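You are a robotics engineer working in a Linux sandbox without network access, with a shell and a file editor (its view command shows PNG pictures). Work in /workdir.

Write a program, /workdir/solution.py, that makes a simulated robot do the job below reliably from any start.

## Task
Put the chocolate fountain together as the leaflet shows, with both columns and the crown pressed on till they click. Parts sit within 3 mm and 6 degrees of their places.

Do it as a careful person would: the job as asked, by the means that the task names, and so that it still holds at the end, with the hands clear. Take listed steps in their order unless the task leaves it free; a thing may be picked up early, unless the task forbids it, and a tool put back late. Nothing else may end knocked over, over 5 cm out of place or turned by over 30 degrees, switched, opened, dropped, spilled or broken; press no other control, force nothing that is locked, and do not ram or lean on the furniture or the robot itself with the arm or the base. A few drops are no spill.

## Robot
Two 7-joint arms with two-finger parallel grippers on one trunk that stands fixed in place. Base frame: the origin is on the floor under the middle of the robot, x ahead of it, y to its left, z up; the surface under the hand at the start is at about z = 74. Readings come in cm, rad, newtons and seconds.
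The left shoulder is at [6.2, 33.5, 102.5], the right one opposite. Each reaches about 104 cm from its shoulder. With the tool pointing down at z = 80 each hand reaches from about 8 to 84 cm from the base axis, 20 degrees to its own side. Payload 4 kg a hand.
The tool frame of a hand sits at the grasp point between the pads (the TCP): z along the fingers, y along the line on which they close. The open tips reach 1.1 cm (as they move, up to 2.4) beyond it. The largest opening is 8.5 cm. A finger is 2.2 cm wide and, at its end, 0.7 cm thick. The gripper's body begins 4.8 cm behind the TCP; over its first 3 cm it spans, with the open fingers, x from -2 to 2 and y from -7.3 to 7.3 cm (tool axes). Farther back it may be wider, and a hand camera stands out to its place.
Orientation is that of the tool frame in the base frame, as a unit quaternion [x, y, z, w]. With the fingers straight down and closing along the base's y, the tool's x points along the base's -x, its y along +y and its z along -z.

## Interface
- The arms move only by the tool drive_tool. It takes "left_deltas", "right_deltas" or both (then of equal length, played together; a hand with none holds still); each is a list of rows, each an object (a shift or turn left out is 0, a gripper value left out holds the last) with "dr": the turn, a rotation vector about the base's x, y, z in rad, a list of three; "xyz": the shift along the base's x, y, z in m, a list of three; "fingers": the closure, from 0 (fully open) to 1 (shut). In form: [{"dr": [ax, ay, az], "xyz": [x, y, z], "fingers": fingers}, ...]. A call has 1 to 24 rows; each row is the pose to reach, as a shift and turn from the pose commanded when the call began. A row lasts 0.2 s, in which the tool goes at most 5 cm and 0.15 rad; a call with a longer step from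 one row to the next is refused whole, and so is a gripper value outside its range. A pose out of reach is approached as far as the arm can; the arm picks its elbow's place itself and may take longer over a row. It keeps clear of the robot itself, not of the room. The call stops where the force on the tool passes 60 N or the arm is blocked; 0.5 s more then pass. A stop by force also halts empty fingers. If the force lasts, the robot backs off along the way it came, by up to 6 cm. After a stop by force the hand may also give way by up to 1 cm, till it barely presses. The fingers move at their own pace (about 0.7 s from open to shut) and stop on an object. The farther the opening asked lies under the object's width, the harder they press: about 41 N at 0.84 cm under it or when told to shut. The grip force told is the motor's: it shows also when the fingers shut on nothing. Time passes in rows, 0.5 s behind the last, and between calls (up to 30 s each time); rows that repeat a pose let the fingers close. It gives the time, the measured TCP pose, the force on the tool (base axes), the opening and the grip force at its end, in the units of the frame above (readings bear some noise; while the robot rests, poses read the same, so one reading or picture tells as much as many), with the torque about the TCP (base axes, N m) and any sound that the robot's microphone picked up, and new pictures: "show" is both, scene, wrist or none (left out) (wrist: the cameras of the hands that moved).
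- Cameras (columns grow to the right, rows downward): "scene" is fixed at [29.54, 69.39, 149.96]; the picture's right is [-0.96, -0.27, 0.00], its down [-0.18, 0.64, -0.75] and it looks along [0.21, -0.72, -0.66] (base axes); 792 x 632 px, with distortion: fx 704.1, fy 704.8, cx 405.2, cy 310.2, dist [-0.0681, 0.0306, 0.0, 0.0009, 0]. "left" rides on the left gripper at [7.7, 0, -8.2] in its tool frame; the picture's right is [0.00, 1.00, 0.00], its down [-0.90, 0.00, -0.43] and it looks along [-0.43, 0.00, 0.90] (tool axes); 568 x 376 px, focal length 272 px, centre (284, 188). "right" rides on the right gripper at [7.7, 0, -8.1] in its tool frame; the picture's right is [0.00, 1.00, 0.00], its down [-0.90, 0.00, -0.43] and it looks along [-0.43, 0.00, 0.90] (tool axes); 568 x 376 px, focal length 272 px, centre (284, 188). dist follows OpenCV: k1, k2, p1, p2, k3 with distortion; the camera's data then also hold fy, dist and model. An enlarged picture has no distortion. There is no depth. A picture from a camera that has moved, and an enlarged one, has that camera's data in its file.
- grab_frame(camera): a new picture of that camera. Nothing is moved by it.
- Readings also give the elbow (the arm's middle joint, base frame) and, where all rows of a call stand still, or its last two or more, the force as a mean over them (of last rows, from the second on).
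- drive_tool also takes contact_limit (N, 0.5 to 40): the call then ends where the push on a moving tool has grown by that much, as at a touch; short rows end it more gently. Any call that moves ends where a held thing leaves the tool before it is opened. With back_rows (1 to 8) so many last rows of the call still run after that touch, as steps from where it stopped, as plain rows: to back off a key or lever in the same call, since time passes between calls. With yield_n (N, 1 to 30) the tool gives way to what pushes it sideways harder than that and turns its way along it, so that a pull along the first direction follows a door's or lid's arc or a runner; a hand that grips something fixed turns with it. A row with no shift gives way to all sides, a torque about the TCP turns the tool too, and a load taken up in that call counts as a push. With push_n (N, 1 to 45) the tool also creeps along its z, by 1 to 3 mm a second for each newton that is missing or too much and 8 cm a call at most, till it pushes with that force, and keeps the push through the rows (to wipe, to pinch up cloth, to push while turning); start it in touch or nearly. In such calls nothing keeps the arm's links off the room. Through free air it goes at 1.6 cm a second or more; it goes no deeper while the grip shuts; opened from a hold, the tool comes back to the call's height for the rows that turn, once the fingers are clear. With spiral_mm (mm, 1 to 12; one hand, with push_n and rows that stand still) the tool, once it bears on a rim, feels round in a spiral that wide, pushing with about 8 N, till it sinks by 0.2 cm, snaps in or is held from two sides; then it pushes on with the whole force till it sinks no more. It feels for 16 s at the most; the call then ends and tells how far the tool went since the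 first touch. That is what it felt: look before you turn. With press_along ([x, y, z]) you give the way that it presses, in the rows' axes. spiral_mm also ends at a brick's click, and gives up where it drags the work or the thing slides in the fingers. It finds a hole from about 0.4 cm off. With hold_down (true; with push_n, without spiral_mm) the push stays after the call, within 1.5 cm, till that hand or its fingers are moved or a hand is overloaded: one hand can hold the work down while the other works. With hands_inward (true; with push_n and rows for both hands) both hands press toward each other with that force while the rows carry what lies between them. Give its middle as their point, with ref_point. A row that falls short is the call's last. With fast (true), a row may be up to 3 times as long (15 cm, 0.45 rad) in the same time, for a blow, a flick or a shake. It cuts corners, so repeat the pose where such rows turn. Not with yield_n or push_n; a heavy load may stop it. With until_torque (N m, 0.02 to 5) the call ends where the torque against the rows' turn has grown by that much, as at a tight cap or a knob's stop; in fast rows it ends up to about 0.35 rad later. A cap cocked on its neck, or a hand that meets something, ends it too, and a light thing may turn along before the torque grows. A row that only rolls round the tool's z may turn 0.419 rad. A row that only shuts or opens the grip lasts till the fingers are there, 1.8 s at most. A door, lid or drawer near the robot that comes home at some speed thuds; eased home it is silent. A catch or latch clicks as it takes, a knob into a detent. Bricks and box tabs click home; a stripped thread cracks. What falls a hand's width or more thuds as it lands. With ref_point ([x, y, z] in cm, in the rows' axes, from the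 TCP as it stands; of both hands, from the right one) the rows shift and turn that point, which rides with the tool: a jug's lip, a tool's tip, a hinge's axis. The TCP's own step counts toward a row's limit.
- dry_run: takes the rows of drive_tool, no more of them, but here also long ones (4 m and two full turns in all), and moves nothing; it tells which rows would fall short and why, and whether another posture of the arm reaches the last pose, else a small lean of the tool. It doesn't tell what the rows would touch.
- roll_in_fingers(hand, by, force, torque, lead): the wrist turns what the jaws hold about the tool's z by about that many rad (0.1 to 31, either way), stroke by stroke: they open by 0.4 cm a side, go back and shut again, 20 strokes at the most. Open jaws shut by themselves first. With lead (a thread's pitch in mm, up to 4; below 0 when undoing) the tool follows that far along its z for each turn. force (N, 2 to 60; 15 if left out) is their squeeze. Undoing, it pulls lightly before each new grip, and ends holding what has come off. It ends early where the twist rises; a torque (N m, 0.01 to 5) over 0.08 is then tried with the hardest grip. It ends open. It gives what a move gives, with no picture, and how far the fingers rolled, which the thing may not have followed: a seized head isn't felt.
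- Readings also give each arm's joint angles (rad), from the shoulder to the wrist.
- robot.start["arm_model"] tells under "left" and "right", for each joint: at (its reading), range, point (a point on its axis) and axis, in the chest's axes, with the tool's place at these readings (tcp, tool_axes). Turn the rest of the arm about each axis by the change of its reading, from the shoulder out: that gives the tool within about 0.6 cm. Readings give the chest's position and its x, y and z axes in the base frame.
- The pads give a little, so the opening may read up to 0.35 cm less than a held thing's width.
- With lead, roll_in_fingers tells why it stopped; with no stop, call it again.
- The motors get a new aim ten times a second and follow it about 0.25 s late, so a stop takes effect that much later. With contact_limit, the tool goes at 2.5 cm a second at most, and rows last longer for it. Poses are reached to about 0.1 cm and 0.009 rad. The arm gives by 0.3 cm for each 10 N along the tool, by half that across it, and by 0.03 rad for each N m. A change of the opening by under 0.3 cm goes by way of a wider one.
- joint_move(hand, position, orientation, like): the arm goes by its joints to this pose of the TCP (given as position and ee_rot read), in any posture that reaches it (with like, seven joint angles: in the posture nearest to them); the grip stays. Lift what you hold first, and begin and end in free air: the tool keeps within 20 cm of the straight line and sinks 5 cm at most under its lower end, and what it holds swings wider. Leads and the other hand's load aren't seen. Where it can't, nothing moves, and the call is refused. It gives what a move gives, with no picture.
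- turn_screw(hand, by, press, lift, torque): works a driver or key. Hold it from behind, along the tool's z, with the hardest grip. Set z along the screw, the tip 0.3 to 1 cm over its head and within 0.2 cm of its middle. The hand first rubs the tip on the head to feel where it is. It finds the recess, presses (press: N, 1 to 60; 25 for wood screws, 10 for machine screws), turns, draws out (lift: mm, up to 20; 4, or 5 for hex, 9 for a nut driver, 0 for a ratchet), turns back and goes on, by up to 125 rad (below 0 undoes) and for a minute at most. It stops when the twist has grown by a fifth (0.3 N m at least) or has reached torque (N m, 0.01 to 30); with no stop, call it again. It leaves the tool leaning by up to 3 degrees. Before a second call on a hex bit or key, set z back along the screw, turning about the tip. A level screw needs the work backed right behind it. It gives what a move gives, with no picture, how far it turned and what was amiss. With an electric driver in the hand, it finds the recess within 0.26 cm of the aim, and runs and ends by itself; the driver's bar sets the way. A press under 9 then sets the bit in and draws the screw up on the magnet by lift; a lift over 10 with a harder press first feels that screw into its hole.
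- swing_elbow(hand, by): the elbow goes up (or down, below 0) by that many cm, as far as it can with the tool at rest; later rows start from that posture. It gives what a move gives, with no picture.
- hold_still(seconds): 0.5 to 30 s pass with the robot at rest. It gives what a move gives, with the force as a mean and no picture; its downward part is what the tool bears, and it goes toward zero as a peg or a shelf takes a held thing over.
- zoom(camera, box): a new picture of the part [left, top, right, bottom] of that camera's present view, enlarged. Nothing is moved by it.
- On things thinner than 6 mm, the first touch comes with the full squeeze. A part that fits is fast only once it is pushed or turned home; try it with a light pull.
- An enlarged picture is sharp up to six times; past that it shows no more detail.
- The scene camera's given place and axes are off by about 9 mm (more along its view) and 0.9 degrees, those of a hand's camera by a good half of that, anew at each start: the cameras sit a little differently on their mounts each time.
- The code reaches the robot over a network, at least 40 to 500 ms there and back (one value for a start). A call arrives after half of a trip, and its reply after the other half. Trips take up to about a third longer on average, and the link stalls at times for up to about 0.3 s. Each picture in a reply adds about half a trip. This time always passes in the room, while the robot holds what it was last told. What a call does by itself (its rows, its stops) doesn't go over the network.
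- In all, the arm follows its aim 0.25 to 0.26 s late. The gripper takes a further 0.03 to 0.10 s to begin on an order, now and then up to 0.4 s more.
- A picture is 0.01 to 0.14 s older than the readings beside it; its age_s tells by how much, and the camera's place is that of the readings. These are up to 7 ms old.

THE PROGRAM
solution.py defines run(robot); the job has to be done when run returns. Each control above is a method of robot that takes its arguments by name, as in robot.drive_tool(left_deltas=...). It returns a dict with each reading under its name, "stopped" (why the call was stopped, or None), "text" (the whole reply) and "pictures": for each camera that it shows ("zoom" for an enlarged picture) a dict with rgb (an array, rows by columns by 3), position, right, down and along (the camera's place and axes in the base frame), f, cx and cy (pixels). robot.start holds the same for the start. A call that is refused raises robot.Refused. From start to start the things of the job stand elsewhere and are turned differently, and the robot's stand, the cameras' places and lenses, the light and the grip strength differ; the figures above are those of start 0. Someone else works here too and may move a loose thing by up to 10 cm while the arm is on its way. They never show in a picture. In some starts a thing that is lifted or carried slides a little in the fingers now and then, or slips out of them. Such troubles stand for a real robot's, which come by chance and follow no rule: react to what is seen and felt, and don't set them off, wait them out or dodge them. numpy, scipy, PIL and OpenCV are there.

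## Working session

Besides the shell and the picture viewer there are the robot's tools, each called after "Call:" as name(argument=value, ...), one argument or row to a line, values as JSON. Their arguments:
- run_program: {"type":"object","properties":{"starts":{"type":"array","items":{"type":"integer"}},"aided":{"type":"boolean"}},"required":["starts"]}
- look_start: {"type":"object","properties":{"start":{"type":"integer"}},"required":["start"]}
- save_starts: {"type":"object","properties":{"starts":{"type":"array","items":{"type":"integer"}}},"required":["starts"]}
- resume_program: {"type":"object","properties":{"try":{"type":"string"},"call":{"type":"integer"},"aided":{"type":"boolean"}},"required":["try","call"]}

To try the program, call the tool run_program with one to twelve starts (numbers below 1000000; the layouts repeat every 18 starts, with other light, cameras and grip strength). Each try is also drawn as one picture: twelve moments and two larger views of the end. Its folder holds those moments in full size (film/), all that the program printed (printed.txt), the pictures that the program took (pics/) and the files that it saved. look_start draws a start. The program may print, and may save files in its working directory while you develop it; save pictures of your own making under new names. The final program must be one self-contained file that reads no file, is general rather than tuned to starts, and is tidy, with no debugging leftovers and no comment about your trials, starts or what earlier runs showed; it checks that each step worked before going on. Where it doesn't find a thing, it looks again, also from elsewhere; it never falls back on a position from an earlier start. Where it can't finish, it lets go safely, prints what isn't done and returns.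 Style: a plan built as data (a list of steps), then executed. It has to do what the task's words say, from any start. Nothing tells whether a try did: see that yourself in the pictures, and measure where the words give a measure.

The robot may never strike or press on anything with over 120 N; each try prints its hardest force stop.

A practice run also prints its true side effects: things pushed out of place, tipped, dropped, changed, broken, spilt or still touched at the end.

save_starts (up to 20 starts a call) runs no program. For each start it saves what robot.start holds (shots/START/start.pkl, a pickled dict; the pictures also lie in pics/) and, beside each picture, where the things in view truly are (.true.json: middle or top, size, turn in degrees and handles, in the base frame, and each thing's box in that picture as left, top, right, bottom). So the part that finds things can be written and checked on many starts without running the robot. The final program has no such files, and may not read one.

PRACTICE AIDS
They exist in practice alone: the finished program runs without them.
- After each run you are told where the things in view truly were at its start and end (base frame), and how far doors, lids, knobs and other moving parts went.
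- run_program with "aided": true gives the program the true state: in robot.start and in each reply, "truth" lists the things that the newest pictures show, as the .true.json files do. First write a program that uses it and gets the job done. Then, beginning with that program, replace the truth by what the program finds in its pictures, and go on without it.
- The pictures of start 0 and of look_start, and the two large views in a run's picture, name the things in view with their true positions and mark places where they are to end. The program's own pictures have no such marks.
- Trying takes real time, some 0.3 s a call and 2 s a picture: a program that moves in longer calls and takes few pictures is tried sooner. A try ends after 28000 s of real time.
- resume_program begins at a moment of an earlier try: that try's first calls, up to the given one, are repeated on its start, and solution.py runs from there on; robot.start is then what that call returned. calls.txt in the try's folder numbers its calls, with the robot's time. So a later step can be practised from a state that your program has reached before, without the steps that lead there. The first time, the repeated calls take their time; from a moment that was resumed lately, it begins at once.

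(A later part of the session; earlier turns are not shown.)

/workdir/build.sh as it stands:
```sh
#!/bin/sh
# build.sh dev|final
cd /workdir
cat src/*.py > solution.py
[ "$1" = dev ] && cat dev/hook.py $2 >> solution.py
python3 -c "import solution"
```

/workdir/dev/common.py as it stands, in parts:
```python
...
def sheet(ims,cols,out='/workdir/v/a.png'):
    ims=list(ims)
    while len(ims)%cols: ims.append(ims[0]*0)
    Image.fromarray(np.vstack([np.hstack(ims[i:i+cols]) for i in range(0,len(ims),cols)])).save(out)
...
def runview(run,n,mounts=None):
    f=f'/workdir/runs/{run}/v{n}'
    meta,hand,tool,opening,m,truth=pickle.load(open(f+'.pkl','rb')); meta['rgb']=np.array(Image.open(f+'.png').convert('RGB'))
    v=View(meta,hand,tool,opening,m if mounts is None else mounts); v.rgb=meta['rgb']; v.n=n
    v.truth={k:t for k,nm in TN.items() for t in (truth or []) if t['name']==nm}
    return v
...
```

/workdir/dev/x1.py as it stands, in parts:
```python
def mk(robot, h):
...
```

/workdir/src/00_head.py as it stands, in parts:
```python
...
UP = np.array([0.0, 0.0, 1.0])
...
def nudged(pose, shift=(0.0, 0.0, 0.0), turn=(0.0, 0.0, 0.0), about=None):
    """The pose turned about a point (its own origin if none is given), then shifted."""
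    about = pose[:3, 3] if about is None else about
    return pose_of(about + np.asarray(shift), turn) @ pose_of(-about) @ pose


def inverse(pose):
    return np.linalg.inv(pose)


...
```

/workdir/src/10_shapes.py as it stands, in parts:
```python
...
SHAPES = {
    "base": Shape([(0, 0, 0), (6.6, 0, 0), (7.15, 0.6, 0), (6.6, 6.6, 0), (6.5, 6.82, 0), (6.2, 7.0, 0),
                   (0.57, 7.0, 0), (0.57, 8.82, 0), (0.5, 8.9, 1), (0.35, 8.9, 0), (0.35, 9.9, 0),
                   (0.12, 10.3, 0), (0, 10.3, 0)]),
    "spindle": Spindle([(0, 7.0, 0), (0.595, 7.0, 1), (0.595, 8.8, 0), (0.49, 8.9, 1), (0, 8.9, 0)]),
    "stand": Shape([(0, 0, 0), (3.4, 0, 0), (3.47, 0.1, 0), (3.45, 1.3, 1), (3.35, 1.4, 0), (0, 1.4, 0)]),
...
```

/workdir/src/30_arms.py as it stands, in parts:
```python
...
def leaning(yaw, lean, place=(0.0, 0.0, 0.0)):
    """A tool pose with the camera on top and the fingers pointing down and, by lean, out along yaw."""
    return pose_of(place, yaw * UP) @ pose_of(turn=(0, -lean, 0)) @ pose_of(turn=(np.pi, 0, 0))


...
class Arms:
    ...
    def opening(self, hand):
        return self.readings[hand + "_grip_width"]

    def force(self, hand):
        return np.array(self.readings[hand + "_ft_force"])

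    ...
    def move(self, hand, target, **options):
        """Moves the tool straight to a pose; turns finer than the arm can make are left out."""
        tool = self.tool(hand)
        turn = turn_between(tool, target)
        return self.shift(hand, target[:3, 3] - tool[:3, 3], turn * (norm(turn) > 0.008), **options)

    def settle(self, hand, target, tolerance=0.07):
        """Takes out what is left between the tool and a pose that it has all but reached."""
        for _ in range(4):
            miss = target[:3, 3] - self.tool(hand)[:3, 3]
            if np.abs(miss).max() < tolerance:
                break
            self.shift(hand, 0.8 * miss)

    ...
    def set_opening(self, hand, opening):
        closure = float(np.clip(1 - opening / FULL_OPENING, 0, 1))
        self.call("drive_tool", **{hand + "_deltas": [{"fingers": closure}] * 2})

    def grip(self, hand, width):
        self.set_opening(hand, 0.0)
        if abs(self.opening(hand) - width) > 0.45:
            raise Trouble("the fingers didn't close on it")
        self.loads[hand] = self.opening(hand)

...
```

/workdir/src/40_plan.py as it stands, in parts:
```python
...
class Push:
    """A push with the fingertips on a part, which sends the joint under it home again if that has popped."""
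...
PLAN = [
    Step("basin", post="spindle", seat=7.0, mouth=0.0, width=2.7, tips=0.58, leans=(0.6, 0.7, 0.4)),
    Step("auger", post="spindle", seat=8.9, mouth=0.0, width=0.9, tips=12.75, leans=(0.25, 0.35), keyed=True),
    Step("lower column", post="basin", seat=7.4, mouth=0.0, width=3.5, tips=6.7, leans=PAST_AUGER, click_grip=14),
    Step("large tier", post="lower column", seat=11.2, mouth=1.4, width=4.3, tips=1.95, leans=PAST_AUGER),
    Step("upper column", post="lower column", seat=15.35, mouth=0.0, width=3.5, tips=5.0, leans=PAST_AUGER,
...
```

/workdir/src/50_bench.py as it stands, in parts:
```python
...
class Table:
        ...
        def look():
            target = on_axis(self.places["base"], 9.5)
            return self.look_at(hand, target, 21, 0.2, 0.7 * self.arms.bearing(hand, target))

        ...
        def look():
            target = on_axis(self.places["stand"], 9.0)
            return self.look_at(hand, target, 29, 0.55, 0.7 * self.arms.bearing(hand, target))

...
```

```bash
cd /workdir && cat runs/*/log.txt runs/*/printed.txt 2>/dev/null | grep -oE "heard: [a-z ,()0-9x]*" | sort | uniq -c; grep -l "@" runs/0{08,09,10,11,12,13,15,16,17,19,20,21}*/log.txt; grep -h "@" runs/019_start1/log.txt runs/020_start1/log.txt | sed 's/^ *//' | cut -c1-200 | head -70
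```

```text
     25 heard: pop
     54 heard: snap
      3 heard: snap 
     15 heard: snap, pop
      1 heard: snap, pop 
      3 heard: thud
runs/009_start1/log.txt
runs/010_start1/log.txt
runs/011_start1/log.txt
runs/012_start1/log.txt
runs/013_start1/log.txt
runs/015_start4/log.txt
runs/016_start4/log.txt
runs/017_start4/log.txt
runs/019_start1/log.txt
runs/020_start1/log.txt
runs/021_start1/log.txt
@ up [66.15 -2.16 96.84]y-23.4t144.8 F [1.3 0.3 1.7] M [-0.16 -0.01  0.  ] fountbas81.0/0 lowercol81.4/0 uppercol89.3/0 fountcro74.0/0
@ hub [65.97 -2.   89.27]y-23.6t128.4 F [1.  0.1 0. ] M [-0.03  0.09  0.01] fountbas81.0/0 lowercol81.4/0 uppercol89.3/0 fountcro74.0/0
@ press [66.   -2.04 89.28]y-23.7t128.4 F [-0.1  1.1  3. ] M [-0.02  0.09 -0.01] fountbas81.0/0 lowercol81.4/0 uppercol89.3/0 fountcro74.0/0 heard: snap
@ press [66.   -2.04 89.28]y-23.6t128.3 F [-1.3  1.2  5.4] M [ 0.05 -0.03  0.02] fountbas81.0/0 lowercol81.4/0 uppercol89.3/0 fountcro74.0/0
@ press [66.   -2.04 89.27]y-23.5t128.1 F [-1.2  2.2  7.2] M [-0.09  0.01  0.06] fountbas81.0/0 lowercol81.4/0 uppercol89.3/0 fountcro74.0/0
@ press [66.01 -2.05 89.27]y-23.6t127.9 F [-3.1  2.2  8.9] M [-0.02 -0.18  0.01] fountbas81.0/0 lowercol81.4/0 uppercol89.3/0 fountcro74.0/0
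@ press [66.02 -2.05 89.27]y-23.6t127.8 F [-4.3  2.8 11.9] M [-0.1  -0.28 -0.03] fountbas81.0/0 lowercol81.4/0 uppercol89.3/0 fountcro74.0/0
@ press [66.01 -2.07 89.27]y-23.4t127.7 F [-5.1  2.7 11.8] M [-0.08 -0.32 -0.  ] fountbas81.0/0 lowercol81.4/0 uppercol89.3/0 fountcro74.0/0
@ press [66.01 -2.07 89.26]y-23.6t127.4 F [-7.   4.3 16.7] M [-0.26 -0.4  -0.  ] fountbas81.0/0 lowercol81.4/0 uppercol89.3/0 fountcro74.0/0
@ up [66.03 -2.08 89.28]y-23.6t128.3 F [-0.7 -0.8 -0.6] M [ 0.01 -0.12  0.02] fountbas81.0/0 lowercol81.4/0 uppercol89.3/0 fountcro74.0/0
@ top [66.16 -2.17 96.86]y-22.9t144.8 F [ 0.8 -0.2 -0.4] M [0.02 0.12 0.01] fountbas81.0/0 lowercol81.4/0 uppercol89.3/0 fountcro74.0/0
@ pull [66.16 -2.16 97.45]y-22.8t144.9 F [-0.6 -0.1 -2.9] M [-0.01 -0.08 -0.02] fountbas81.6/0 lowercol82.0/0 uppercol89.9/0 fountcro74.0/0
@ down [66.13 -2.16 96.93]y-22.8t144.9 F [-0.3 -0.1 -3.6] M [-0.05 -0.02 -0.03] fountbas81.0/0 lowercol81.5/0 uppercol89.4/0 fountcro74.0/0
@ open [66.13 -2.15 97.03]y-22.8t144.9 F [ 0.6 -0.3  0. ] M [0.05 0.08 0.02] fountbas81.0/0 lowercol81.4/0 uppercol89.3/0 fountcro74.0/0
@ hub [65.92 -2.01 89.36]y-23.6t128.5 F [ 0.3 -0.5 -0.5] M [ 0.04 -0.01  0.01] fountbas81.0/0 lowercol81.4/0 uppercol89.3/0 fountcro74.0/0
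@ press [65.92 -2.01 89.36]y-23.6t128.5 F [-0.4 -0.5  2.2] M [ 0.03 -0.01 -0.  ] fountbas81.0/0 lowercol81.4/0 uppercol89.3/0 fountcro74.0/0
@ press [65.94 -2.03 89.35]y-23.5t128.2 F [-1.2  1.3  4.9] M [-0.09 -0.06 -0.02] fountbas81.0/0 lowercol81.4/0 uppercol89.3/0 fountcro74.0/0
@ press [65.94 -2.03 89.35]y-23.6t128.0 F [-3.   1.1  8.1] M [-0.01 -0.19  0.  ] fountbas81.0/0 lowercol81.4/0 uppercol89.3/0 fountcro74.0/0
@ press [65.94 -2.03 89.34]y-23.6t127.9 F [-3.9  1.2 10.8] M [-0.03 -0.26  0.04] fountbas81.0/0 lowercol81.4/0 uppercol89.3/0 fountcro74.0/0
@ press [65.94 -2.04 89.34]y-23.7t127.8 F [-5.2  3.5 12.7] M [-0.23 -0.34 -0.01] fountbas81.0/0 lowercol81.4/0 uppercol89.3/0 fountcro74.0/0
@ press [65.94 -2.04 89.33]y-23.7t127.5 F [-6.2  3.1 15. ] M [-0.2 -0.4 -0. ] fountbas81.0/0 lowercol81.4/0 uppercol89.3/0 fountcro74.0/0
@ press [65.98 -2.07 89.23]y-23.7t127.4 F [-5.5  2.7 16.5] M [-0.19 -0.38 -0.03] fountbas81.0/0 lowercol81.4/0 uppercol89.3/0 fountcro74.0/0
@ up [66.01 -2.04 89.25]y-23.6t128.3 F [ 0.3 -1.7  2. ] M [ 0.06 -0.01 -0.01] fountbas81.0/0 lowercol81.4/0 uppercol89.3/0 fountcro74.0/0
@ top [66.09 -2.15 96.82]y-23.4t144.7 F [ 0.3  0.  -0.2] M [0.01 0.1  0.01] fountbas81.0/0 lowercol81.4/0 uppercol89.3/0 fountcro74.0/0 heard: pop
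@ pull [66.21 -2.19 97.66]y-23.4t144.9 F [-0.4 -0.6 -1.3] M [ 0.06 -0.03  0.02] fountbas81.0/0 lowercol82.2/0 uppercol90.1/0 fountcro74.0/0
@ down [66.19 -2.23 97.08]y-23.6t144.8 F [-0.3  1.3 -1.2] M [-0.16  0.07 -0.03] fountbas81.0/0 lowercol81.7/0 uppercol89.6/0 fountcro74.0/0
@ open [66.18 -2.22 97.08]y-23.4t144.9 F [-0.2 -0.3  1.2] M [ 0.06 -0.03 -0.02] fountbas81.0/0 lowercol81.5/0 uppercol89.4/0 fountcro74.0/0
@ down [66.08 -2.12 97.15]y-23.3t145.3 F [ 0.9 -0.7  0.1] M [0.09 0.14 0.03] fountbas81.0/0 lowercol81.4/0 uppercol89.6/0 fountcro74.0/0
@ 3.550 3.600 0.000 [-0.7 -0.3 -0.3]
@ 3.500 3.600 0.100 [ 0.9  0.7 -0.2]
@ 3.450 3.430 0.100 [0.2 0.3 0.4]
@ 3.400 3.430 0.100 [-0.8  0.8 -0.1]
@ 3.350 3.430 0.000 [-1.3 -0.7 -0.2]
@ 3.300 3.370 0.900 [0.3 0.  0.2]
@ 3.200 3.370 5.300 [ 0.8  0.1 -0.3]
@ 3.100 3.370 8.700 [ 0.5 -0.3  0.4]
@ 3.350 3.370 0.100 [-0.4 -0.4  0.2]
@ 3.350 3.370 0.200 [0.1 0.1 0.3]
@ press [66.05 -2.09 97.05]y-23.4t145.4 F [-0.4 -0.1  0.2] M [-0.   -0.06 -0.01] fountbas81.0/0 lowercol81.4/0 uppercol89.4/0 fountcro74.0/0
@ press [66.06 -2.11 96.94]y-23.4t145.4 F [0.1 0.5 0.4] M [-0.08 -0.    0.02] fountbas81.0/0 lowercol81.4/0 uppercol89.4/0 fountcro74.0/0
@ press [66.03 -2.11 96.84]y-23.4t145.4 F [ 0.3  0.  -0.4] M [ 0.01  0.05 -0.03] fountbas81.0/0 lowercol81.4/0 uppercol89.4/0 fountcro74.0/0
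@ press [66.15 -2.07 96.73]y-23.4t145.4 F [0.  0.1 0.8] M [0.01 0.03 0.03] fountbas81.0/0 lowercol81.4/0 uppercol89.4/0 fountcro74.0/0
@ press [66.13 -2.06 96.63]y-23.4t145.4 F [ 0.3  1.  -0.1] M [-0.2   0.05 -0.02] fountbas81.0/0 lowercol81.4/0 uppercol89.4/0 fountcro74.0/0
@ press [66.14 -2.09 96.45]y-23.4t145.4 F [-0.2 -0.2 -0.3] M [ 0.04 -0.04  0.  ] fountbas81.0/0 lowercol81.4/0 uppercol89.4/0 fountcro74.0/0
@ press [66.15 -2.08 96.27]y-23.4t145.4 F [-0.5  0.1 -0.6] M [-0.02 -0.08 -0.03] fountbas81.0/0 lowercol81.4/0 uppercol89.4/0 fountcro74.0/0
@ press [66.15 -2.08 96.28]y-23.4t145.4 F [-0.7  0.  -0.4] M [ 0.02 -0.1  -0.02] fountbas81.0/0 lowercol81.4/0 uppercol89.4/0 fountcro74.0/0
@ press [66.14 -2.09 96.1 ]y-23.4t145.4 F [ 1.1 -0.1  0.2] M [ 0.05  0.14 -0.03] fountbas81.0/0 lowercol81.4/0 uppercol89.4/0 fountcro74.0/0
@ press [66.15 -2.11 95.99]y-23.4t145.4 F [-0.4  0.4 -0.4] M [-0.05 -0.08  0.02] fountbas81.0/0 lowercol81.4/0 uppercol89.4/0 fountcro74.0/0
@ 3.350 3.370 0.100
@ open [66.15 -2.11 95.99]y-23.4t145.4 F [0.3 0.  0.3] M [ 0.02  0.04 -0.01] fountbas81.0/0 lowercol81.4/0 uppercol89.4/0 fountcro74.0/0
```

```bash
cd /workdir && for r in runs/0{09,10,11,12,13,15,16,17,21}_*; do echo == $r; grep -h "@" $r/log.txt | grep heard | sed -E 's/^ *//; s/\[[^]]*\]y[-0-9.]*t[0-9.]*//; s/fountbas//; s/lowercol//; s/uppercol//; s/fountcro//' | cut -c1-130; done; cat dev/x1.py
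```

```text
== runs/009_start1
== runs/010_start1
@ press  F [ 0.4 -0.8  1.7] M [0.14 0.17 0.05] 81.0/0 81.4/0 74.0/0 74.0/0 heard: snap
== runs/011_start1
@ press  F [0.  0.4 3. ] M [-0.08  0.06 -0.  ] 81.0/0 81.4/0 89.3/0 74.0/0 heard: snap, pop
== runs/012_start1
@ press  F [-0.2  0.   2.5] M [ 0.04 -0.05  0.03] 81.0/0 81.4/0 89.3/0 74.0/0 heard: snap, pop
== runs/013_start1
== runs/015_start4
@ press  F [-2.2 -0.3 10.8] M [-0.01 -0.14  0.03] 81.0/0 81.4/0 89.3/0 74.0/0 heard: pop
== runs/016_start4
== runs/017_start4
== runs/021_start1
@ press  F [ 0.3 -0.2  3.4] M [0.   0.04 0.01] 81.0/0 81.4/0 89.3/0 74.0/0 heard: snap
@ press  F [-1.2 -0.2  6.5] M [ 0.01 -0.15  0.01] 81.0/0 81.4/0 89.3/0 74.0/0 heard: pop

def mk(robot, h):
    arms = Arms.__new__(Arms); arms.robot = robot; arms.readings = dict(robot.start); arms.mounts = {h: np.eye(4) for h in HANDS}; arms.clicks = 0; arms.holding = {}; arms.sounds = []
    def show(tag='', base=(66.83, -2.43, 81.4)):
        r = arms.readings
        t = {x['name']: x for x in r.get('truth', [])}
        F = np.array(r[h + '_ft_force']); T = np.array(r[h + '_ft_torque'])
        M = T + np.cross(arms.tool(h)[:3, 3] - base, F) / 100
        note('@', tag, arms.tool(h), 'F', F, 'M', M, *[f"{n.split()[0][:5]+n.split()[-1][:3]}{t[n]['foot_top_z'][0]}/{t[n]['tilt']}" for n in ('fountain basin', 'lower fountain column', 'upper fountain column', 'fountain crown') if n in t],
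             *[l[:150] for l in r['text'].split('\n') if not l.startswith(('left', 'right', 'chest', 'time'))])
    def go(d, turn=(0, 0, 0), n=1, still=4, tag='', **k):
        d = np.array(d, float); turn = np.array(turn, float)
        rows = [{'xyz': (d * (i + 1) / n / 100).tolist(), 'dr': (turn * (i + 1) / n).tolist()} for i in range(n)]
        arms.call('drive_tool', **{h + '_deltas': rows + rows[-1:] * still}, **k); show(tag)
    return arms, go, show
def run(robot):
    h='left'
    arms, go, show = mk(robot, h)
    go([0,0,-1.55], n=8, tag='down')
    for w in (3.1,):
        arms.set_opening(h, w); arms.call('hold_still', seconds=0.5)
        note('@', w, arms.opening(h), arms.readings[h+'_gripper_force'], np.array(arms.readings[h+'_ft_force']))
    for i in range(10):
        go([0,0,-0.12], tag='press')
    note('@', w, arms.opening(h), arms.readings[h+'_gripper_force'])
    arms.set_opening(h, 6); show('open')
```

```bash
cd /workdir && sed -i 's/arms.clicks = 0; arms.holding = {}; arms.sounds = \[\]/arms.clicks = arms.pops = 0; arms.loads = {}/' dev/xc.py && cat dev/xc.py > dev/x1.py && cat >> dev/x1.py <<'E'

def run(robot):
    h='left'
    arms, go, show = mk(robot, h)
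    arms.set_opening(h, 6)
    T=leaning(np.radians(-7.7),0.6,(65.37,13.35,96.9))
    arms.move(h,nudged(T,7*UP)); arms.move(h,T,pace=1); arms.settle(h,T); show('at')
    arms.set_opening(h,3.6); show('3.6')
    arms.set_opening(h,3.15); show('3.15')
    go([0,0,0.5],n=5,tag='pull')
    arms.look(h); show('seen')
E
./build.sh dev dev/x1.py
```

```text
(no output)
```

Call:
resume_program(
  try="023_start16",
  call=295,
  aided=true,
)

```text
start 16: the program ran to its end; ended at 487 s after 8 calls; force stops 0; side effects: cf upper is still touched; picture: runs/024_start16/film.png
truly, at the start (base frame, cm): fountain base middle [66.2, 13.5, 79.1], turned 155.0 degrees; fountain basin middle [66.4, 35.9, 76.0], turned -86.0 degrees; fountain auger middle [48.6, 23.1, 82.7], turned -93.0 degrees; large fountain tier middle [67.4, -7.5, 75.6], turned 84.0 degrees; middle fountain tier middle [50.6, -20.5, 76.0], turned 47.0 degrees; small fountain tier middle [54.2, -2.8, 75.2], turned -68.0 degrees; lower fountain column middle [45.1, 14.2, 78.7], turned 108.0 degrees; upper fountain column middle [46.1, 35.5, 77.9], turned 45.0 degrees; fountain crown middle [74.8, -25.0, 75.3], turned -12.0 degrees; peg stand middle [48.6, 23.1, 75.4], turned -93.0 degrees
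truly, at the end (base frame, cm): fountain base middle [66.2, 13.5, 79.1], turned 155.0 degrees; fountain basin middle [66.2, 13.3, 83.0], turned -42.0 degrees; fountain auger middle [66.1, 13.3, 90.2], turned -117.0 degrees; large fountain tier middle [66.3, 13.3, 86.8], turned 113.0 degrees; middle fountain tier middle [50.6, -20.5, 76.0], turned 47.0 degrees; small fountain tier middle [54.2, -2.8, 75.2], turned -68.0 degrees; lower fountain column middle [66.2, 13.3, 86.2], turned 83.0 degrees; upper fountain column middle [66.1, 13.2, 93.9], turned 98.0 degrees; fountain crown middle [74.8, -25.0, 75.3], turned -12.0 degrees; fountain leaflet middle [88.6, 12.0, 87.3], turned -90.0 degrees; peg stand middle [48.7, 23.3, 75.4], turned -93.0 degrees; toadstool lock pin middle [59.8, -62.1, 77.0], turned -90.0 degrees; pin block middle [59.8, -62.1, 75.7], turned -90.0 degrees
```

```bash
cd /workdir && grep -h "@" runs/024*/log.txt | cut -c1-200
```

```text
@ at [65.37 13.4  96.9 ]y-7.8t145.5 F [ 0.1 -0.3  0.6] M [ 0.16  0.01 -0.02] fountbas81.0/0 lowercol81.4/0 uppercol89.4/0 fountcro74.0/0
@ 3.6 [65.36 13.4  96.92]y-7.8t145.5 F [ 0.1 -0.8 -0.3] M [ 0.08  0.02 -0.01] fountbas81.0/0 lowercol81.4/0 uppercol89.4/0 fountcro74.0/0
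@ 3.15 [65.36 13.4  96.93]y-7.8t145.5 F [-0.7 -1.   0.7] M [ 0.27 -0.12  0.14] fountbas81.0/0 lowercol81.4/0 uppercol89.4/0 fountcro74.0/0
@ pull [65.32 13.34 97.47]y-7.8t145.5 F [-0.1 -0.1 -0.6] M [-0.07 -0.06  0.03] fountbas81.0/0 lowercol81.4/0 uppercol90.0/0 fountcro74.0/0
@ seen [65.32 13.34 97.47]y-7.8t145.5 F [-0.1 -0.1 -0.6] M [-0.07 -0.06  0.03] fountbas81.0/0 lowercol81.4/0 uppercol90.0/0 fountcro74.0/0 taken
```

```bash
cd /workdir && for r in 023_start17 023_start15 023_start14 023_start27 023_start29; do grep -B2 "> click" runs/$r/log.txt | grep -oE "#[0-9]+ drive ." | tr '\n' ' '; echo $r; done; cat dev/xc.py > dev/x1.py && cat >> dev/x1.py <<'E'

def run(robot):
    h='left' if robot.start['left_position'][2] < robot.start['right_position'][2] else 'right'
    arms, go, show = mk(robot, h)
    step = PLAN[7] if arms.opening(h) > 5 else PLAN[4]
    T = arms.tool(h); lean = np.arccos(-T[2,2])
    P = T @ inverse(step.grip(lean))
    arms.set_opening(h, step.opening); show('open')
    top = SHAPES[step.part].height
    push = Push(step.part, tip=(0.95, top + 0.55), opening=4.7 if step is PLAN[7] else 2.35, lean=0.5, slant=0.0, force=5.5)
    tool = P @ push.tool
    arms.move(h, nudged(tool, 1.5*UP), pace=1); arms.set_opening(h, push.opening); arms.settle(h, nudged(tool, 1.5*UP))
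    arms.move(h, nudged(tool, 0.2*UP), pace=0.4, contact_limit=3)
    for i in range(12):
        go([0,0,-0.1], still=3, tag='press')
        if arms.clicks or arms.force(h)[2] > 6: break
    go([0,0,3], n=4, tag='up')
E
./build.sh dev dev/x1.py
```

```text
#125 drive l #186 drive l #287 drive r 023_start17
#130 drive l #189 drive l #292 drive r 023_start15
#131 drive l #204 drive l #351 drive r 023_start14
#151 drive l #220 drive r #349 drive r 023_start27
#122 drive l #189 drive l #342 drive r 023_start29
```

Call:
resume_program(
  try="023_start17",
  call=287,
  aided=true,
)

```text
start 17: the program ran to its end; ended at 574 s after 11 calls; force stops 0; side effects: none; picture: runs/025_start17/film.png
truly, at the start (base frame, cm): fountain base middle [65.9, -7.8, 79.1], turned -59.0 degrees; fountain basin middle [68.3, 13.9, 76.0], turned -89.0 degrees; fountain auger middle [50.7, 6.5, 82.7], turned -90.0 degrees; large fountain tier middle [66.0, -26.5, 75.6], turned -98.0 degrees; middle fountain tier middle [51.0, -41.2, 76.0], turned -109.0 degrees; small fountain tier middle [47.7, -17.6, 75.2], turned 37.0 degrees; lower fountain column middle [54.9, 18.8, 78.7], turned 21.0 degrees; upper fountain column middle [43.3, -6.5, 77.9], turned 165.0 degrees; fountain crown middle [77.3, -44.5, 75.3], turned -168.0 degrees; peg stand middle [50.7, 6.5, 75.4], turned -90.0 degrees
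truly, at the end (base frame, cm): fountain base middle [65.9, -7.8, 79.1], turned -59.0 degrees; fountain basin middle [66.1, -7.7, 83.0], turned -116.0 degrees; fountain auger middle [66.1, -7.7, 90.2], turned -61.0 degrees; large fountain tier middle [66.1, -7.7, 86.8], turned -134.0 degrees; middle fountain tier middle [66.2, -7.7, 92.0], turned -148.0 degrees; small fountain tier middle [66.1, -7.7, 94.4], turned 97.0 degrees; lower fountain column middle [66.1, -7.7, 86.1], turned -28.0 degrees; upper fountain column middle [66.1, -7.7, 93.3], turned 151.0 degrees; fountain crown middle [66.1, -7.7, 97.3], turned -172.0 degrees; fountain leaflet middle [88.6, -8.0, 87.3], turned -90.0 degrees; peg stand middle [50.7, 6.5, 75.4], turned -90.0 degrees; toadstool biscuit middle [58.7, 49.5, 77.9], turned -90.0 degrees; wafer roll middle [53.7, 49.5, 76.3], turned -90.0 degrees; short fir biscuit middle [63.7, 49.5, 78.7], turned -90.0 degrees; pointed fir biscuit middle [68.7, 49.5, 79.5], turned -90.0 degrees; short biscuit rack middle [61.2, 49.5, 75.0], turned -90.0 degrees
```

Call:
resume_program(
  try="023_start29",
  call=189,
  aided=true,
)

```text
start 29: the program ran to its end; ended at 356 s after 11 calls; force stops 0; side effects: none; picture: runs/026_start29/film.png
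truly, at the start (base frame, cm): fountain base middle [65.6, 14.4, 79.1], turned 95.0 degrees; fountain basin middle [68.9, 48.3, 76.0], turned 22.0 degrees; fountain auger middle [63.8, 29.3, 82.7], turned -105.0 degrees; large fountain tier middle [61.6, -10.1, 75.6], turned -93.0 degrees; middle fountain tier middle [51.6, -24.6, 76.0], turned -10.0 degrees; small fountain tier middle [48.9, -6.0, 75.2], turned 14.0 degrees; lower fountain column middle [46.7, 14.2, 78.7], turned 148.0 degrees; upper fountain column middle [43.5, 33.1, 77.9], turned -22.0 degrees; fountain crown middle [67.1, -29.1, 75.3], turned -112.0 degrees; peg stand middle [63.8, 29.3, 75.4], turned -105.0 degrees
truly, at the end (base frame, cm): fountain base middle [65.6, 14.4, 79.1], turned 95.0 degrees; fountain basin middle [65.3, 14.4, 83.0], turned 49.0 degrees; fountain auger middle [65.3, 14.4, 90.2], turned -85.0 degrees; large fountain tier middle [65.4, 14.4, 86.8], turned -73.0 degrees; middle fountain tier middle [51.6, -24.6, 76.0], turned -10.0 degrees; small fountain tier middle [48.9, -6.0, 75.2], turned 14.0 degrees; lower fountain column middle [65.3, 14.4, 86.2], turned 128.0 degrees; upper fountain column middle [65.3, 14.4, 93.3], turned -99.0 degrees; fountain crown middle [67.1, -29.1, 75.3], turned -112.0 degrees; peg stand middle [63.8, 29.3, 75.4], turned -105.0 degrees; fountain leaflet middle [87.7, -0.9, 87.3], turned -88.0 degrees; toadstool lock pin middle [59.8, -62.1, 77.0], turned -90.0 degrees; pin block middle [59.8, -62.1, 75.7], turned -90.0 degrees
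```

Call:
resume_program(
  try="023_start14",
  call=204,
  aided=true,
)

```text
start 14: the program ran to its end; ended at 425 s after 16 calls; force stops 0; side effects: none; picture: runs/027_start14/film.png
truly, at the start (base frame, cm): fountain base middle [61.4, 1.2, 79.1], turned -141.0 degrees; fountain basin middle [58.9, 27.9, 76.0], turned -18.0 degrees; fountain auger middle [44.4, 9.9, 82.7], turned -73.0 degrees; large fountain tier middle [61.3, -26.5, 75.6], turned 134.0 degrees; middle fountain tier middle [44.8, -35.4, 76.0], turned -79.0 degrees; small fountain tier middle [44.2, -6.5, 75.2], turned 112.0 degrees; lower fountain column middle [41.4, 41.2, 78.7], turned 56.0 degrees; upper fountain column middle [42.2, 30.7, 77.9], turned -60.0 degrees; fountain crown middle [59.1, -42.6, 75.3], turned -159.0 degrees; peg stand middle [44.4, 9.9, 75.4], turned -73.0 degrees; fountain leaflet middle [83.6, -3.0, 87.3], turned -90.0 degrees
truly, at the end (base frame, cm): fountain base middle [61.4, 1.2, 79.1], turned -141.0 degrees; fountain basin middle [61.6, 1.0, 83.0], turned -68.0 degrees; fountain auger middle [61.6, 1.0, 90.2], turned -51.0 degrees; large fountain tier middle [61.7, 1.0, 86.8], turned 178.0 degrees; middle fountain tier middle [44.8, -35.4, 76.0], turned -79.0 degrees; small fountain tier middle [44.2, -6.5, 75.2], turned 112.0 degrees; lower fountain column middle [61.6, 1.0, 86.2], turned 100.0 degrees; upper fountain column middle [61.6, 1.0, 93.3], turned -153.0 degrees; fountain crown middle [59.1, -42.6, 75.3], turned -159.0 degrees; fountain leaflet middle [83.6, -3.0, 87.3], turned -90.0 degrees; peg stand middle [44.4, 9.8, 75.4], turned -73.0 degrees; toadstool lock pin middle [54.8, -77.1, 77.0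], turned -90.0 degrees; pin block middle [54.8, -77.1, 75.7], turned -90.0 degrees
```

```bash
cd /workdir && grep -h "@" runs/02[567]*/log.txt | sed -E 's/y[-0-9.]*t[0-9.]*//; s/fountbas//; s/lowercol//; s/uppercol//; s/fountcro//; s/M \[[^]]*\]//'| cut -c1-200
```

```text
@ open [65.58 -7.8  99.7 ] F [0.7 0.3 0. ]  81.0/0 81.4/0 89.3/0 96.1/0
@ press [ 66.04  -7.7  101.48] F [ 0.1 -0.4 -0.4]  81.0/0 81.4/0 89.3/0 96.1/0
@ press [ 66.06  -7.69 101.37] F [ 1.  -0.6  0.4]  81.0/0 81.4/0 89.3/0 96.1/0
@ press [ 66.05  -7.7  101.27] F [-0.5  0.1 -0.7]  81.0/0 81.4/0 89.3/0 96.1/0
@ press [ 66.04  -7.68 101.15] F [-0.3 -0.8  0. ]  81.0/0 81.4/0 89.3/0 96.1/0
@ press [ 66.05  -7.68 101.11] F [ 0.6 -0.3  2.3]  81.0/0 81.4/0 89.3/0 96.1/0
@ press [ 66.06  -7.71 101.03] F [1.  0.5 3.1]  81.0/0 81.4/0 89.3/0 96.0/0 heard: snap
@ up [ 66.01  -7.68 103.9 ] F [ 0.1 -1.2  0.6]  81.0/0 81.4/0 89.3/0 96.0/0 heard: pop
@ open [64.59 14.42 97.17] F [-0.1  0.7 -0.4]  81.0/0 81.4/0 89.4/0 74.0/0
@ press [ 65.13  14.29 100.19] F [0.6 0.5 0.4]  81.0/0 81.4/0 89.4/0 74.0/0
@ press [ 65.13  14.3  100.08] F [0.2 0.4 0.1]  81.0/0 81.4/0 89.4/0 74.0/0
@ press [65.14 14.31 99.95] F [ 0.1  0.1 -0.1]  81.0/0 81.4/0 89.4/0 74.0/0
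@ press [65.14 14.31 99.92] F [-0.3 -0.5  1.5]  81.0/0 81.4/0 89.4/0 74.0/0
@ press [65.12 14.31 99.9 ] F [0.5 0.4 1.6]  81.0/0 81.4/0 89.4/0 74.0/0
@ press [65.16 14.33 99.8 ] F [1.3 1.2 2.7]  81.0/0 81.4/0 89.3/0 74.0/0 heard: snap
@ up [ 65.09  14.33 102.67] F [-0.3 -0.5 -0.7]  81.0/0 81.4/0 89.3/0 74.0/0 heard: pop
@ open [60.89  1.34 97.2 ] F [0.9 0.4 0.6]  81.0/0 81.4/0 89.4/0 74.0/0
@ press [ 61.27   1.14 100.41] F [0.6 0.3 0.9]  81.0/0 81.4/0 89.4/0 74.0/0
@ press [ 61.3    1.15 100.28] F [-0.5  0.2  0.6]  81.0/0 81.4/0 89.4/0 74.0/0
@ press [ 61.24   1.24 100.21] F [-0.5  1.3 -0.2]  81.0/0 81.4/0 89.4/0 74.0/0
@ press [ 61.29   1.25 100.1 ] F [0.5 0.9 0.3]  81.0/0 81.4/0 89.4/0 74.0/0
@ press [ 61.29   1.25 100.09] F [-0.4  0.2  0.2]  81.0/0 81.4/0 89.4/0 74.0/0
@ press [61.27  1.24 99.92] F [-0.1  0.1  1.7]  81.0/0 81.4/0 89.4/0 74.0/0
@ press [61.28  1.21 99.81] F [-0.6  1.1  2.1]  81.0/0 81.4/0 89.3/0 74.0/0 heard: snap
@ up [ 61.3    1.26 102.7 ] F [0.2 0.9 0.4]  81.0/0 81.4/0 89.3/0 74.0/0
```

```bash
cd /workdir && for r in 023_start12 023_start23 023_start31; do echo $r; grep -B4 -A14 "REFUSED" runs/$r/log.txt | grep -E "#|confirm|discover" | sed -E 's/ q \[[^]]*\]//; s/^ *//' | cut -c1-140 | head -8; tail -30 runs/$r/log.txt | grep -oE "grab v[0-9]+" | tr '\n' ' '; done; grep -B8 "doesn't show" runs/023_start31/log.txt | head -9 | cut -c1-150; grep -E "(confirm|discover) lower|between" runs/023_start12/log.txt | cut -c1-120 | tail -14
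```

```text
023_start12
#114 grab v40
#115 zoom v41
#116 drive l []  -> [ 51.83  31.47 104.39]y45.8t145.7 F [ 0.2  0.  -0.2] w 6.070 g 0
#117 drive l [ 0.01 -0.06 -0.87] {contact_limit:6} -> [ 51.85  31.47 103.51]y45.7t145.6 F [ 0.6 -0.6  0.6] w 6.070 g 0
#118 grab v42
confirm lower column <[52.48 31.53 74.02]y0.0t0.0 1/144=0.01>
discover lower column <[63.5  38.67 74.02]y0.0t0.0 102/133=0.72>
023_start23
#183 grab v62
#184 zoom v63
#185 drive l []  -> [ 73.78  47.66 102.84]y-10.5t145.5 F [0.  0.4 0.3] w 6.080 g 0
#186 drive l [ 0.02 -0.03  0.67] {contact_limit:6} -> [ 73.73  47.55 103.52]y-10.6t145.5 F [-1.2  0.1  0.2] w 6.080 g 0
#187 grab v64
confirm small tier <[84.56  3.84 74.01]y0.0t0.0 113/130=0.82>
confirm upper column <[75.25 48.24 74.01]y0.0t0.0 16/134=0.11>
grab v66 grab v67 grab v68 grab v69 023_start31
#57 drive l [0.   0.   7.41]  -> [39.9  -2.16 95.88]y-16.9t157.4 F [ 0.9  0.  -1.5] w 2.640 g 26
#58 drive l [11.7  19.23 -0.16]  -> [51.59 17.12 95.71]y22.6t157.1 F [-0.5 -0.8  0.1] w 2.370 g 2 | heard: thud
#59 drive l []  -> [51.61 17.12 95.28]y22.7t157.1 F [ 0.5 -0.4 -1.3] w 5.370 g 0
#60 drive l [0.   0.   1.75]  -> [51.54 17.09 97.  ]y22.7t157.1 F [0.6 0.3 0.8] w 5.370 g 0
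#61 drive l [-16.58 -15.91   0.03]  -> [34.98  1.39 96.94]y-32.1t148.5 F [ 0.7  0.6 -0.7] w 5.370 g 0
#62 drive l [-0.02 -0.21 -3.8 ] {contact_limit:6} -> [34.94  1.04 93.13]y-32.1t148.6 F [-0.4  0.3 -0.4] w 5.370 g 0
#63 grab v22
confirm base <[40.42 -2.26 74.03]y-1.1t0.0 158/169=0.89>
grab v77 grab v78 grab v79 grab v80     #54 drive l [-0.03  0.06 -7.39] {contact_limit:4} -> [39.76 -2.13 88.31]y-16.9t157.4 F [ 0.  -0.1 -1.4] w 2.640 g 26
  > thread
    > line_up
      #55 grab v20
      #56 zoom v21
      in hand <[40.27 -2.25 85.12]y-39.8t0.4 349/402=0.85> moved [ 0.01  0.01 -0.02] [-0.17 -0.05 -0.07]
      post <[40.43 -2.27 74.03]y-1.1t0.0 33/49=0.58>
    < line_up False
  ! thread Trouble("the spindle doesn't show through the basin's hole")
    between <[63.52 38.73 74.03]y0.0t0.0 107/344=0.30> [-0.01  0.01  0.01]
          confirm lower column <[63.45 38.77 74.02]y0.0t0.0 78/154=0.48>
          discover lower column <[63.35 38.68 74.02]y0.0t0.0 82/154=0.51>
      confirm lower column <[63.34 38.73 74.02]y0.0t0.0 110/229=0.46>
      discover lower column <[63.36 38.77 74.02]y0.0t0.0 112/229=0.47>
        discover lower column <[63.35 38.67 74.02]y0.0t0.0 104/154=0.64>
          confirm lower column <[63.41 38.72 74.02]y0.0t0.0 88/151=0.55>
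      confirm lower column <[63.36 38.71 74.02]y0.0t0.0 143/237=0.58>
    between <[63.38 38.73 74.03]y0.0t0.0 102/344=0.29> [0.02 0.02 0.01]
  ! approach Trouble("it isn't between the fingers")
! run Trouble("it isn't between the fingers")
          confirm lower column <[63.42 38.73 74.02]y0.0t0.0 82/153=0.51>
      confirm lower column <[63.35 38.74 74.02]y0.0t0.0 138/241=0.55>
    between <[63.39 38.79 74.02]y0.0t0.0 139/344=0.39> [0.03 0.06 0.01]
```

```bash
cd /workdir && python3 - <<'E'
exec(open('/workdir/dev/common.py').read())
ims=[]
for run,ns,k in (('023_start12',(42,44,46),'lower column'),('023_start23',(66,67,69),'upper column'),('023_start31',(77,78,80),'upper column')):
    for n in ns:
        v=runview(run,n); ims.append(v.rgb)
    print(v.truth.get(k))
sheet(ims,3)
E
for r in runs/023*; do grep -B2 "REFUSED" $r/log.txt | grep -vE "REFUSED|--" | sed -E 's/ q \[[^]]*\]//; s/^ *//' | cut -c1-100; done
```

```text
{'name': 'lower fountain column', 'centre': [63.6, 38.6, 78.7], 'size': [4.3, 4.3, 9.5], 'yaw': -164.0, 'tilt': 180, 'foot_top_z': [74.0, 83.5]}
{'name': 'upper fountain column', 'centre': [78.4, 48.1, 76.0], 'size': [4.3, 4.3, 7.9], 'yaw': 100.0, 'tilt': 94, 'foot_top_z': [73.0, 79.0]}
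{'name': 'upper fountain column', 'centre': [34.1, 29.4, 76.0], 'size': [4.3, 4.3, 7.9], 'yaw': -78.0, 'tilt': 94, 'foot_top_z': [72.8, 79.3]}
in hand <[52.41 32.04 76.46]y0.0t0.6 235/263=0.87> moved [-0.01 -0.08  0.03] [-0.51 -0.07 -0.35]
> carry
in hand <[67.5  -7.51 76.39]y-0.0t0.1 248/321=0.75> moved [-0.01 -0.06  0.07] [-0.03 -0.04 -0.02]
> carry
in hand <[67.27 -7.41 76.56]y0.0t0.0 252/320=0.77> moved [-0.02 -0.08  0.06] [ 0.   -0.04  0.  ]
> carry
in hand <[74.5  47.42 76.39]y-0.0t0.2 184/223=0.80> moved [0.01 0.04 0.02] [-0.16 -0.03 -0.11]
> carry
in hand <[37.92 -8.49 76.61]y0.1t0.2 231/247=0.91> moved [-0.04 -0.19 -0.01] [-0.21  0.01 -0.14]
> carry
in hand <[ 39.44 -25.55  76.54]y0.1t0.3 303/423=0.70> moved [ 0.08 -0.04  0.  ] [ 0.01 -0.41  0.01]
> carry
#57 drive l [0.   0.   7.41]  -> [39.9  -2.16 95.88]y-16.9t157.4 F [ 0.9  0.  -1.5] w 2.640 g 26
#58 drive l [11.7  19.23 -0.16]  -> [51.59 17.12 95.71]y22.6t157.1 F [-0.5 -0.8  0.1] w 2.370 g 2 | 
in hand <[44.16 32.31 76.6 ]y-0.0t0.2 218/261=0.81> moved [ 0.01 -0.06 -0.02] [-0.04  0.17 -0.03]
> carry
```

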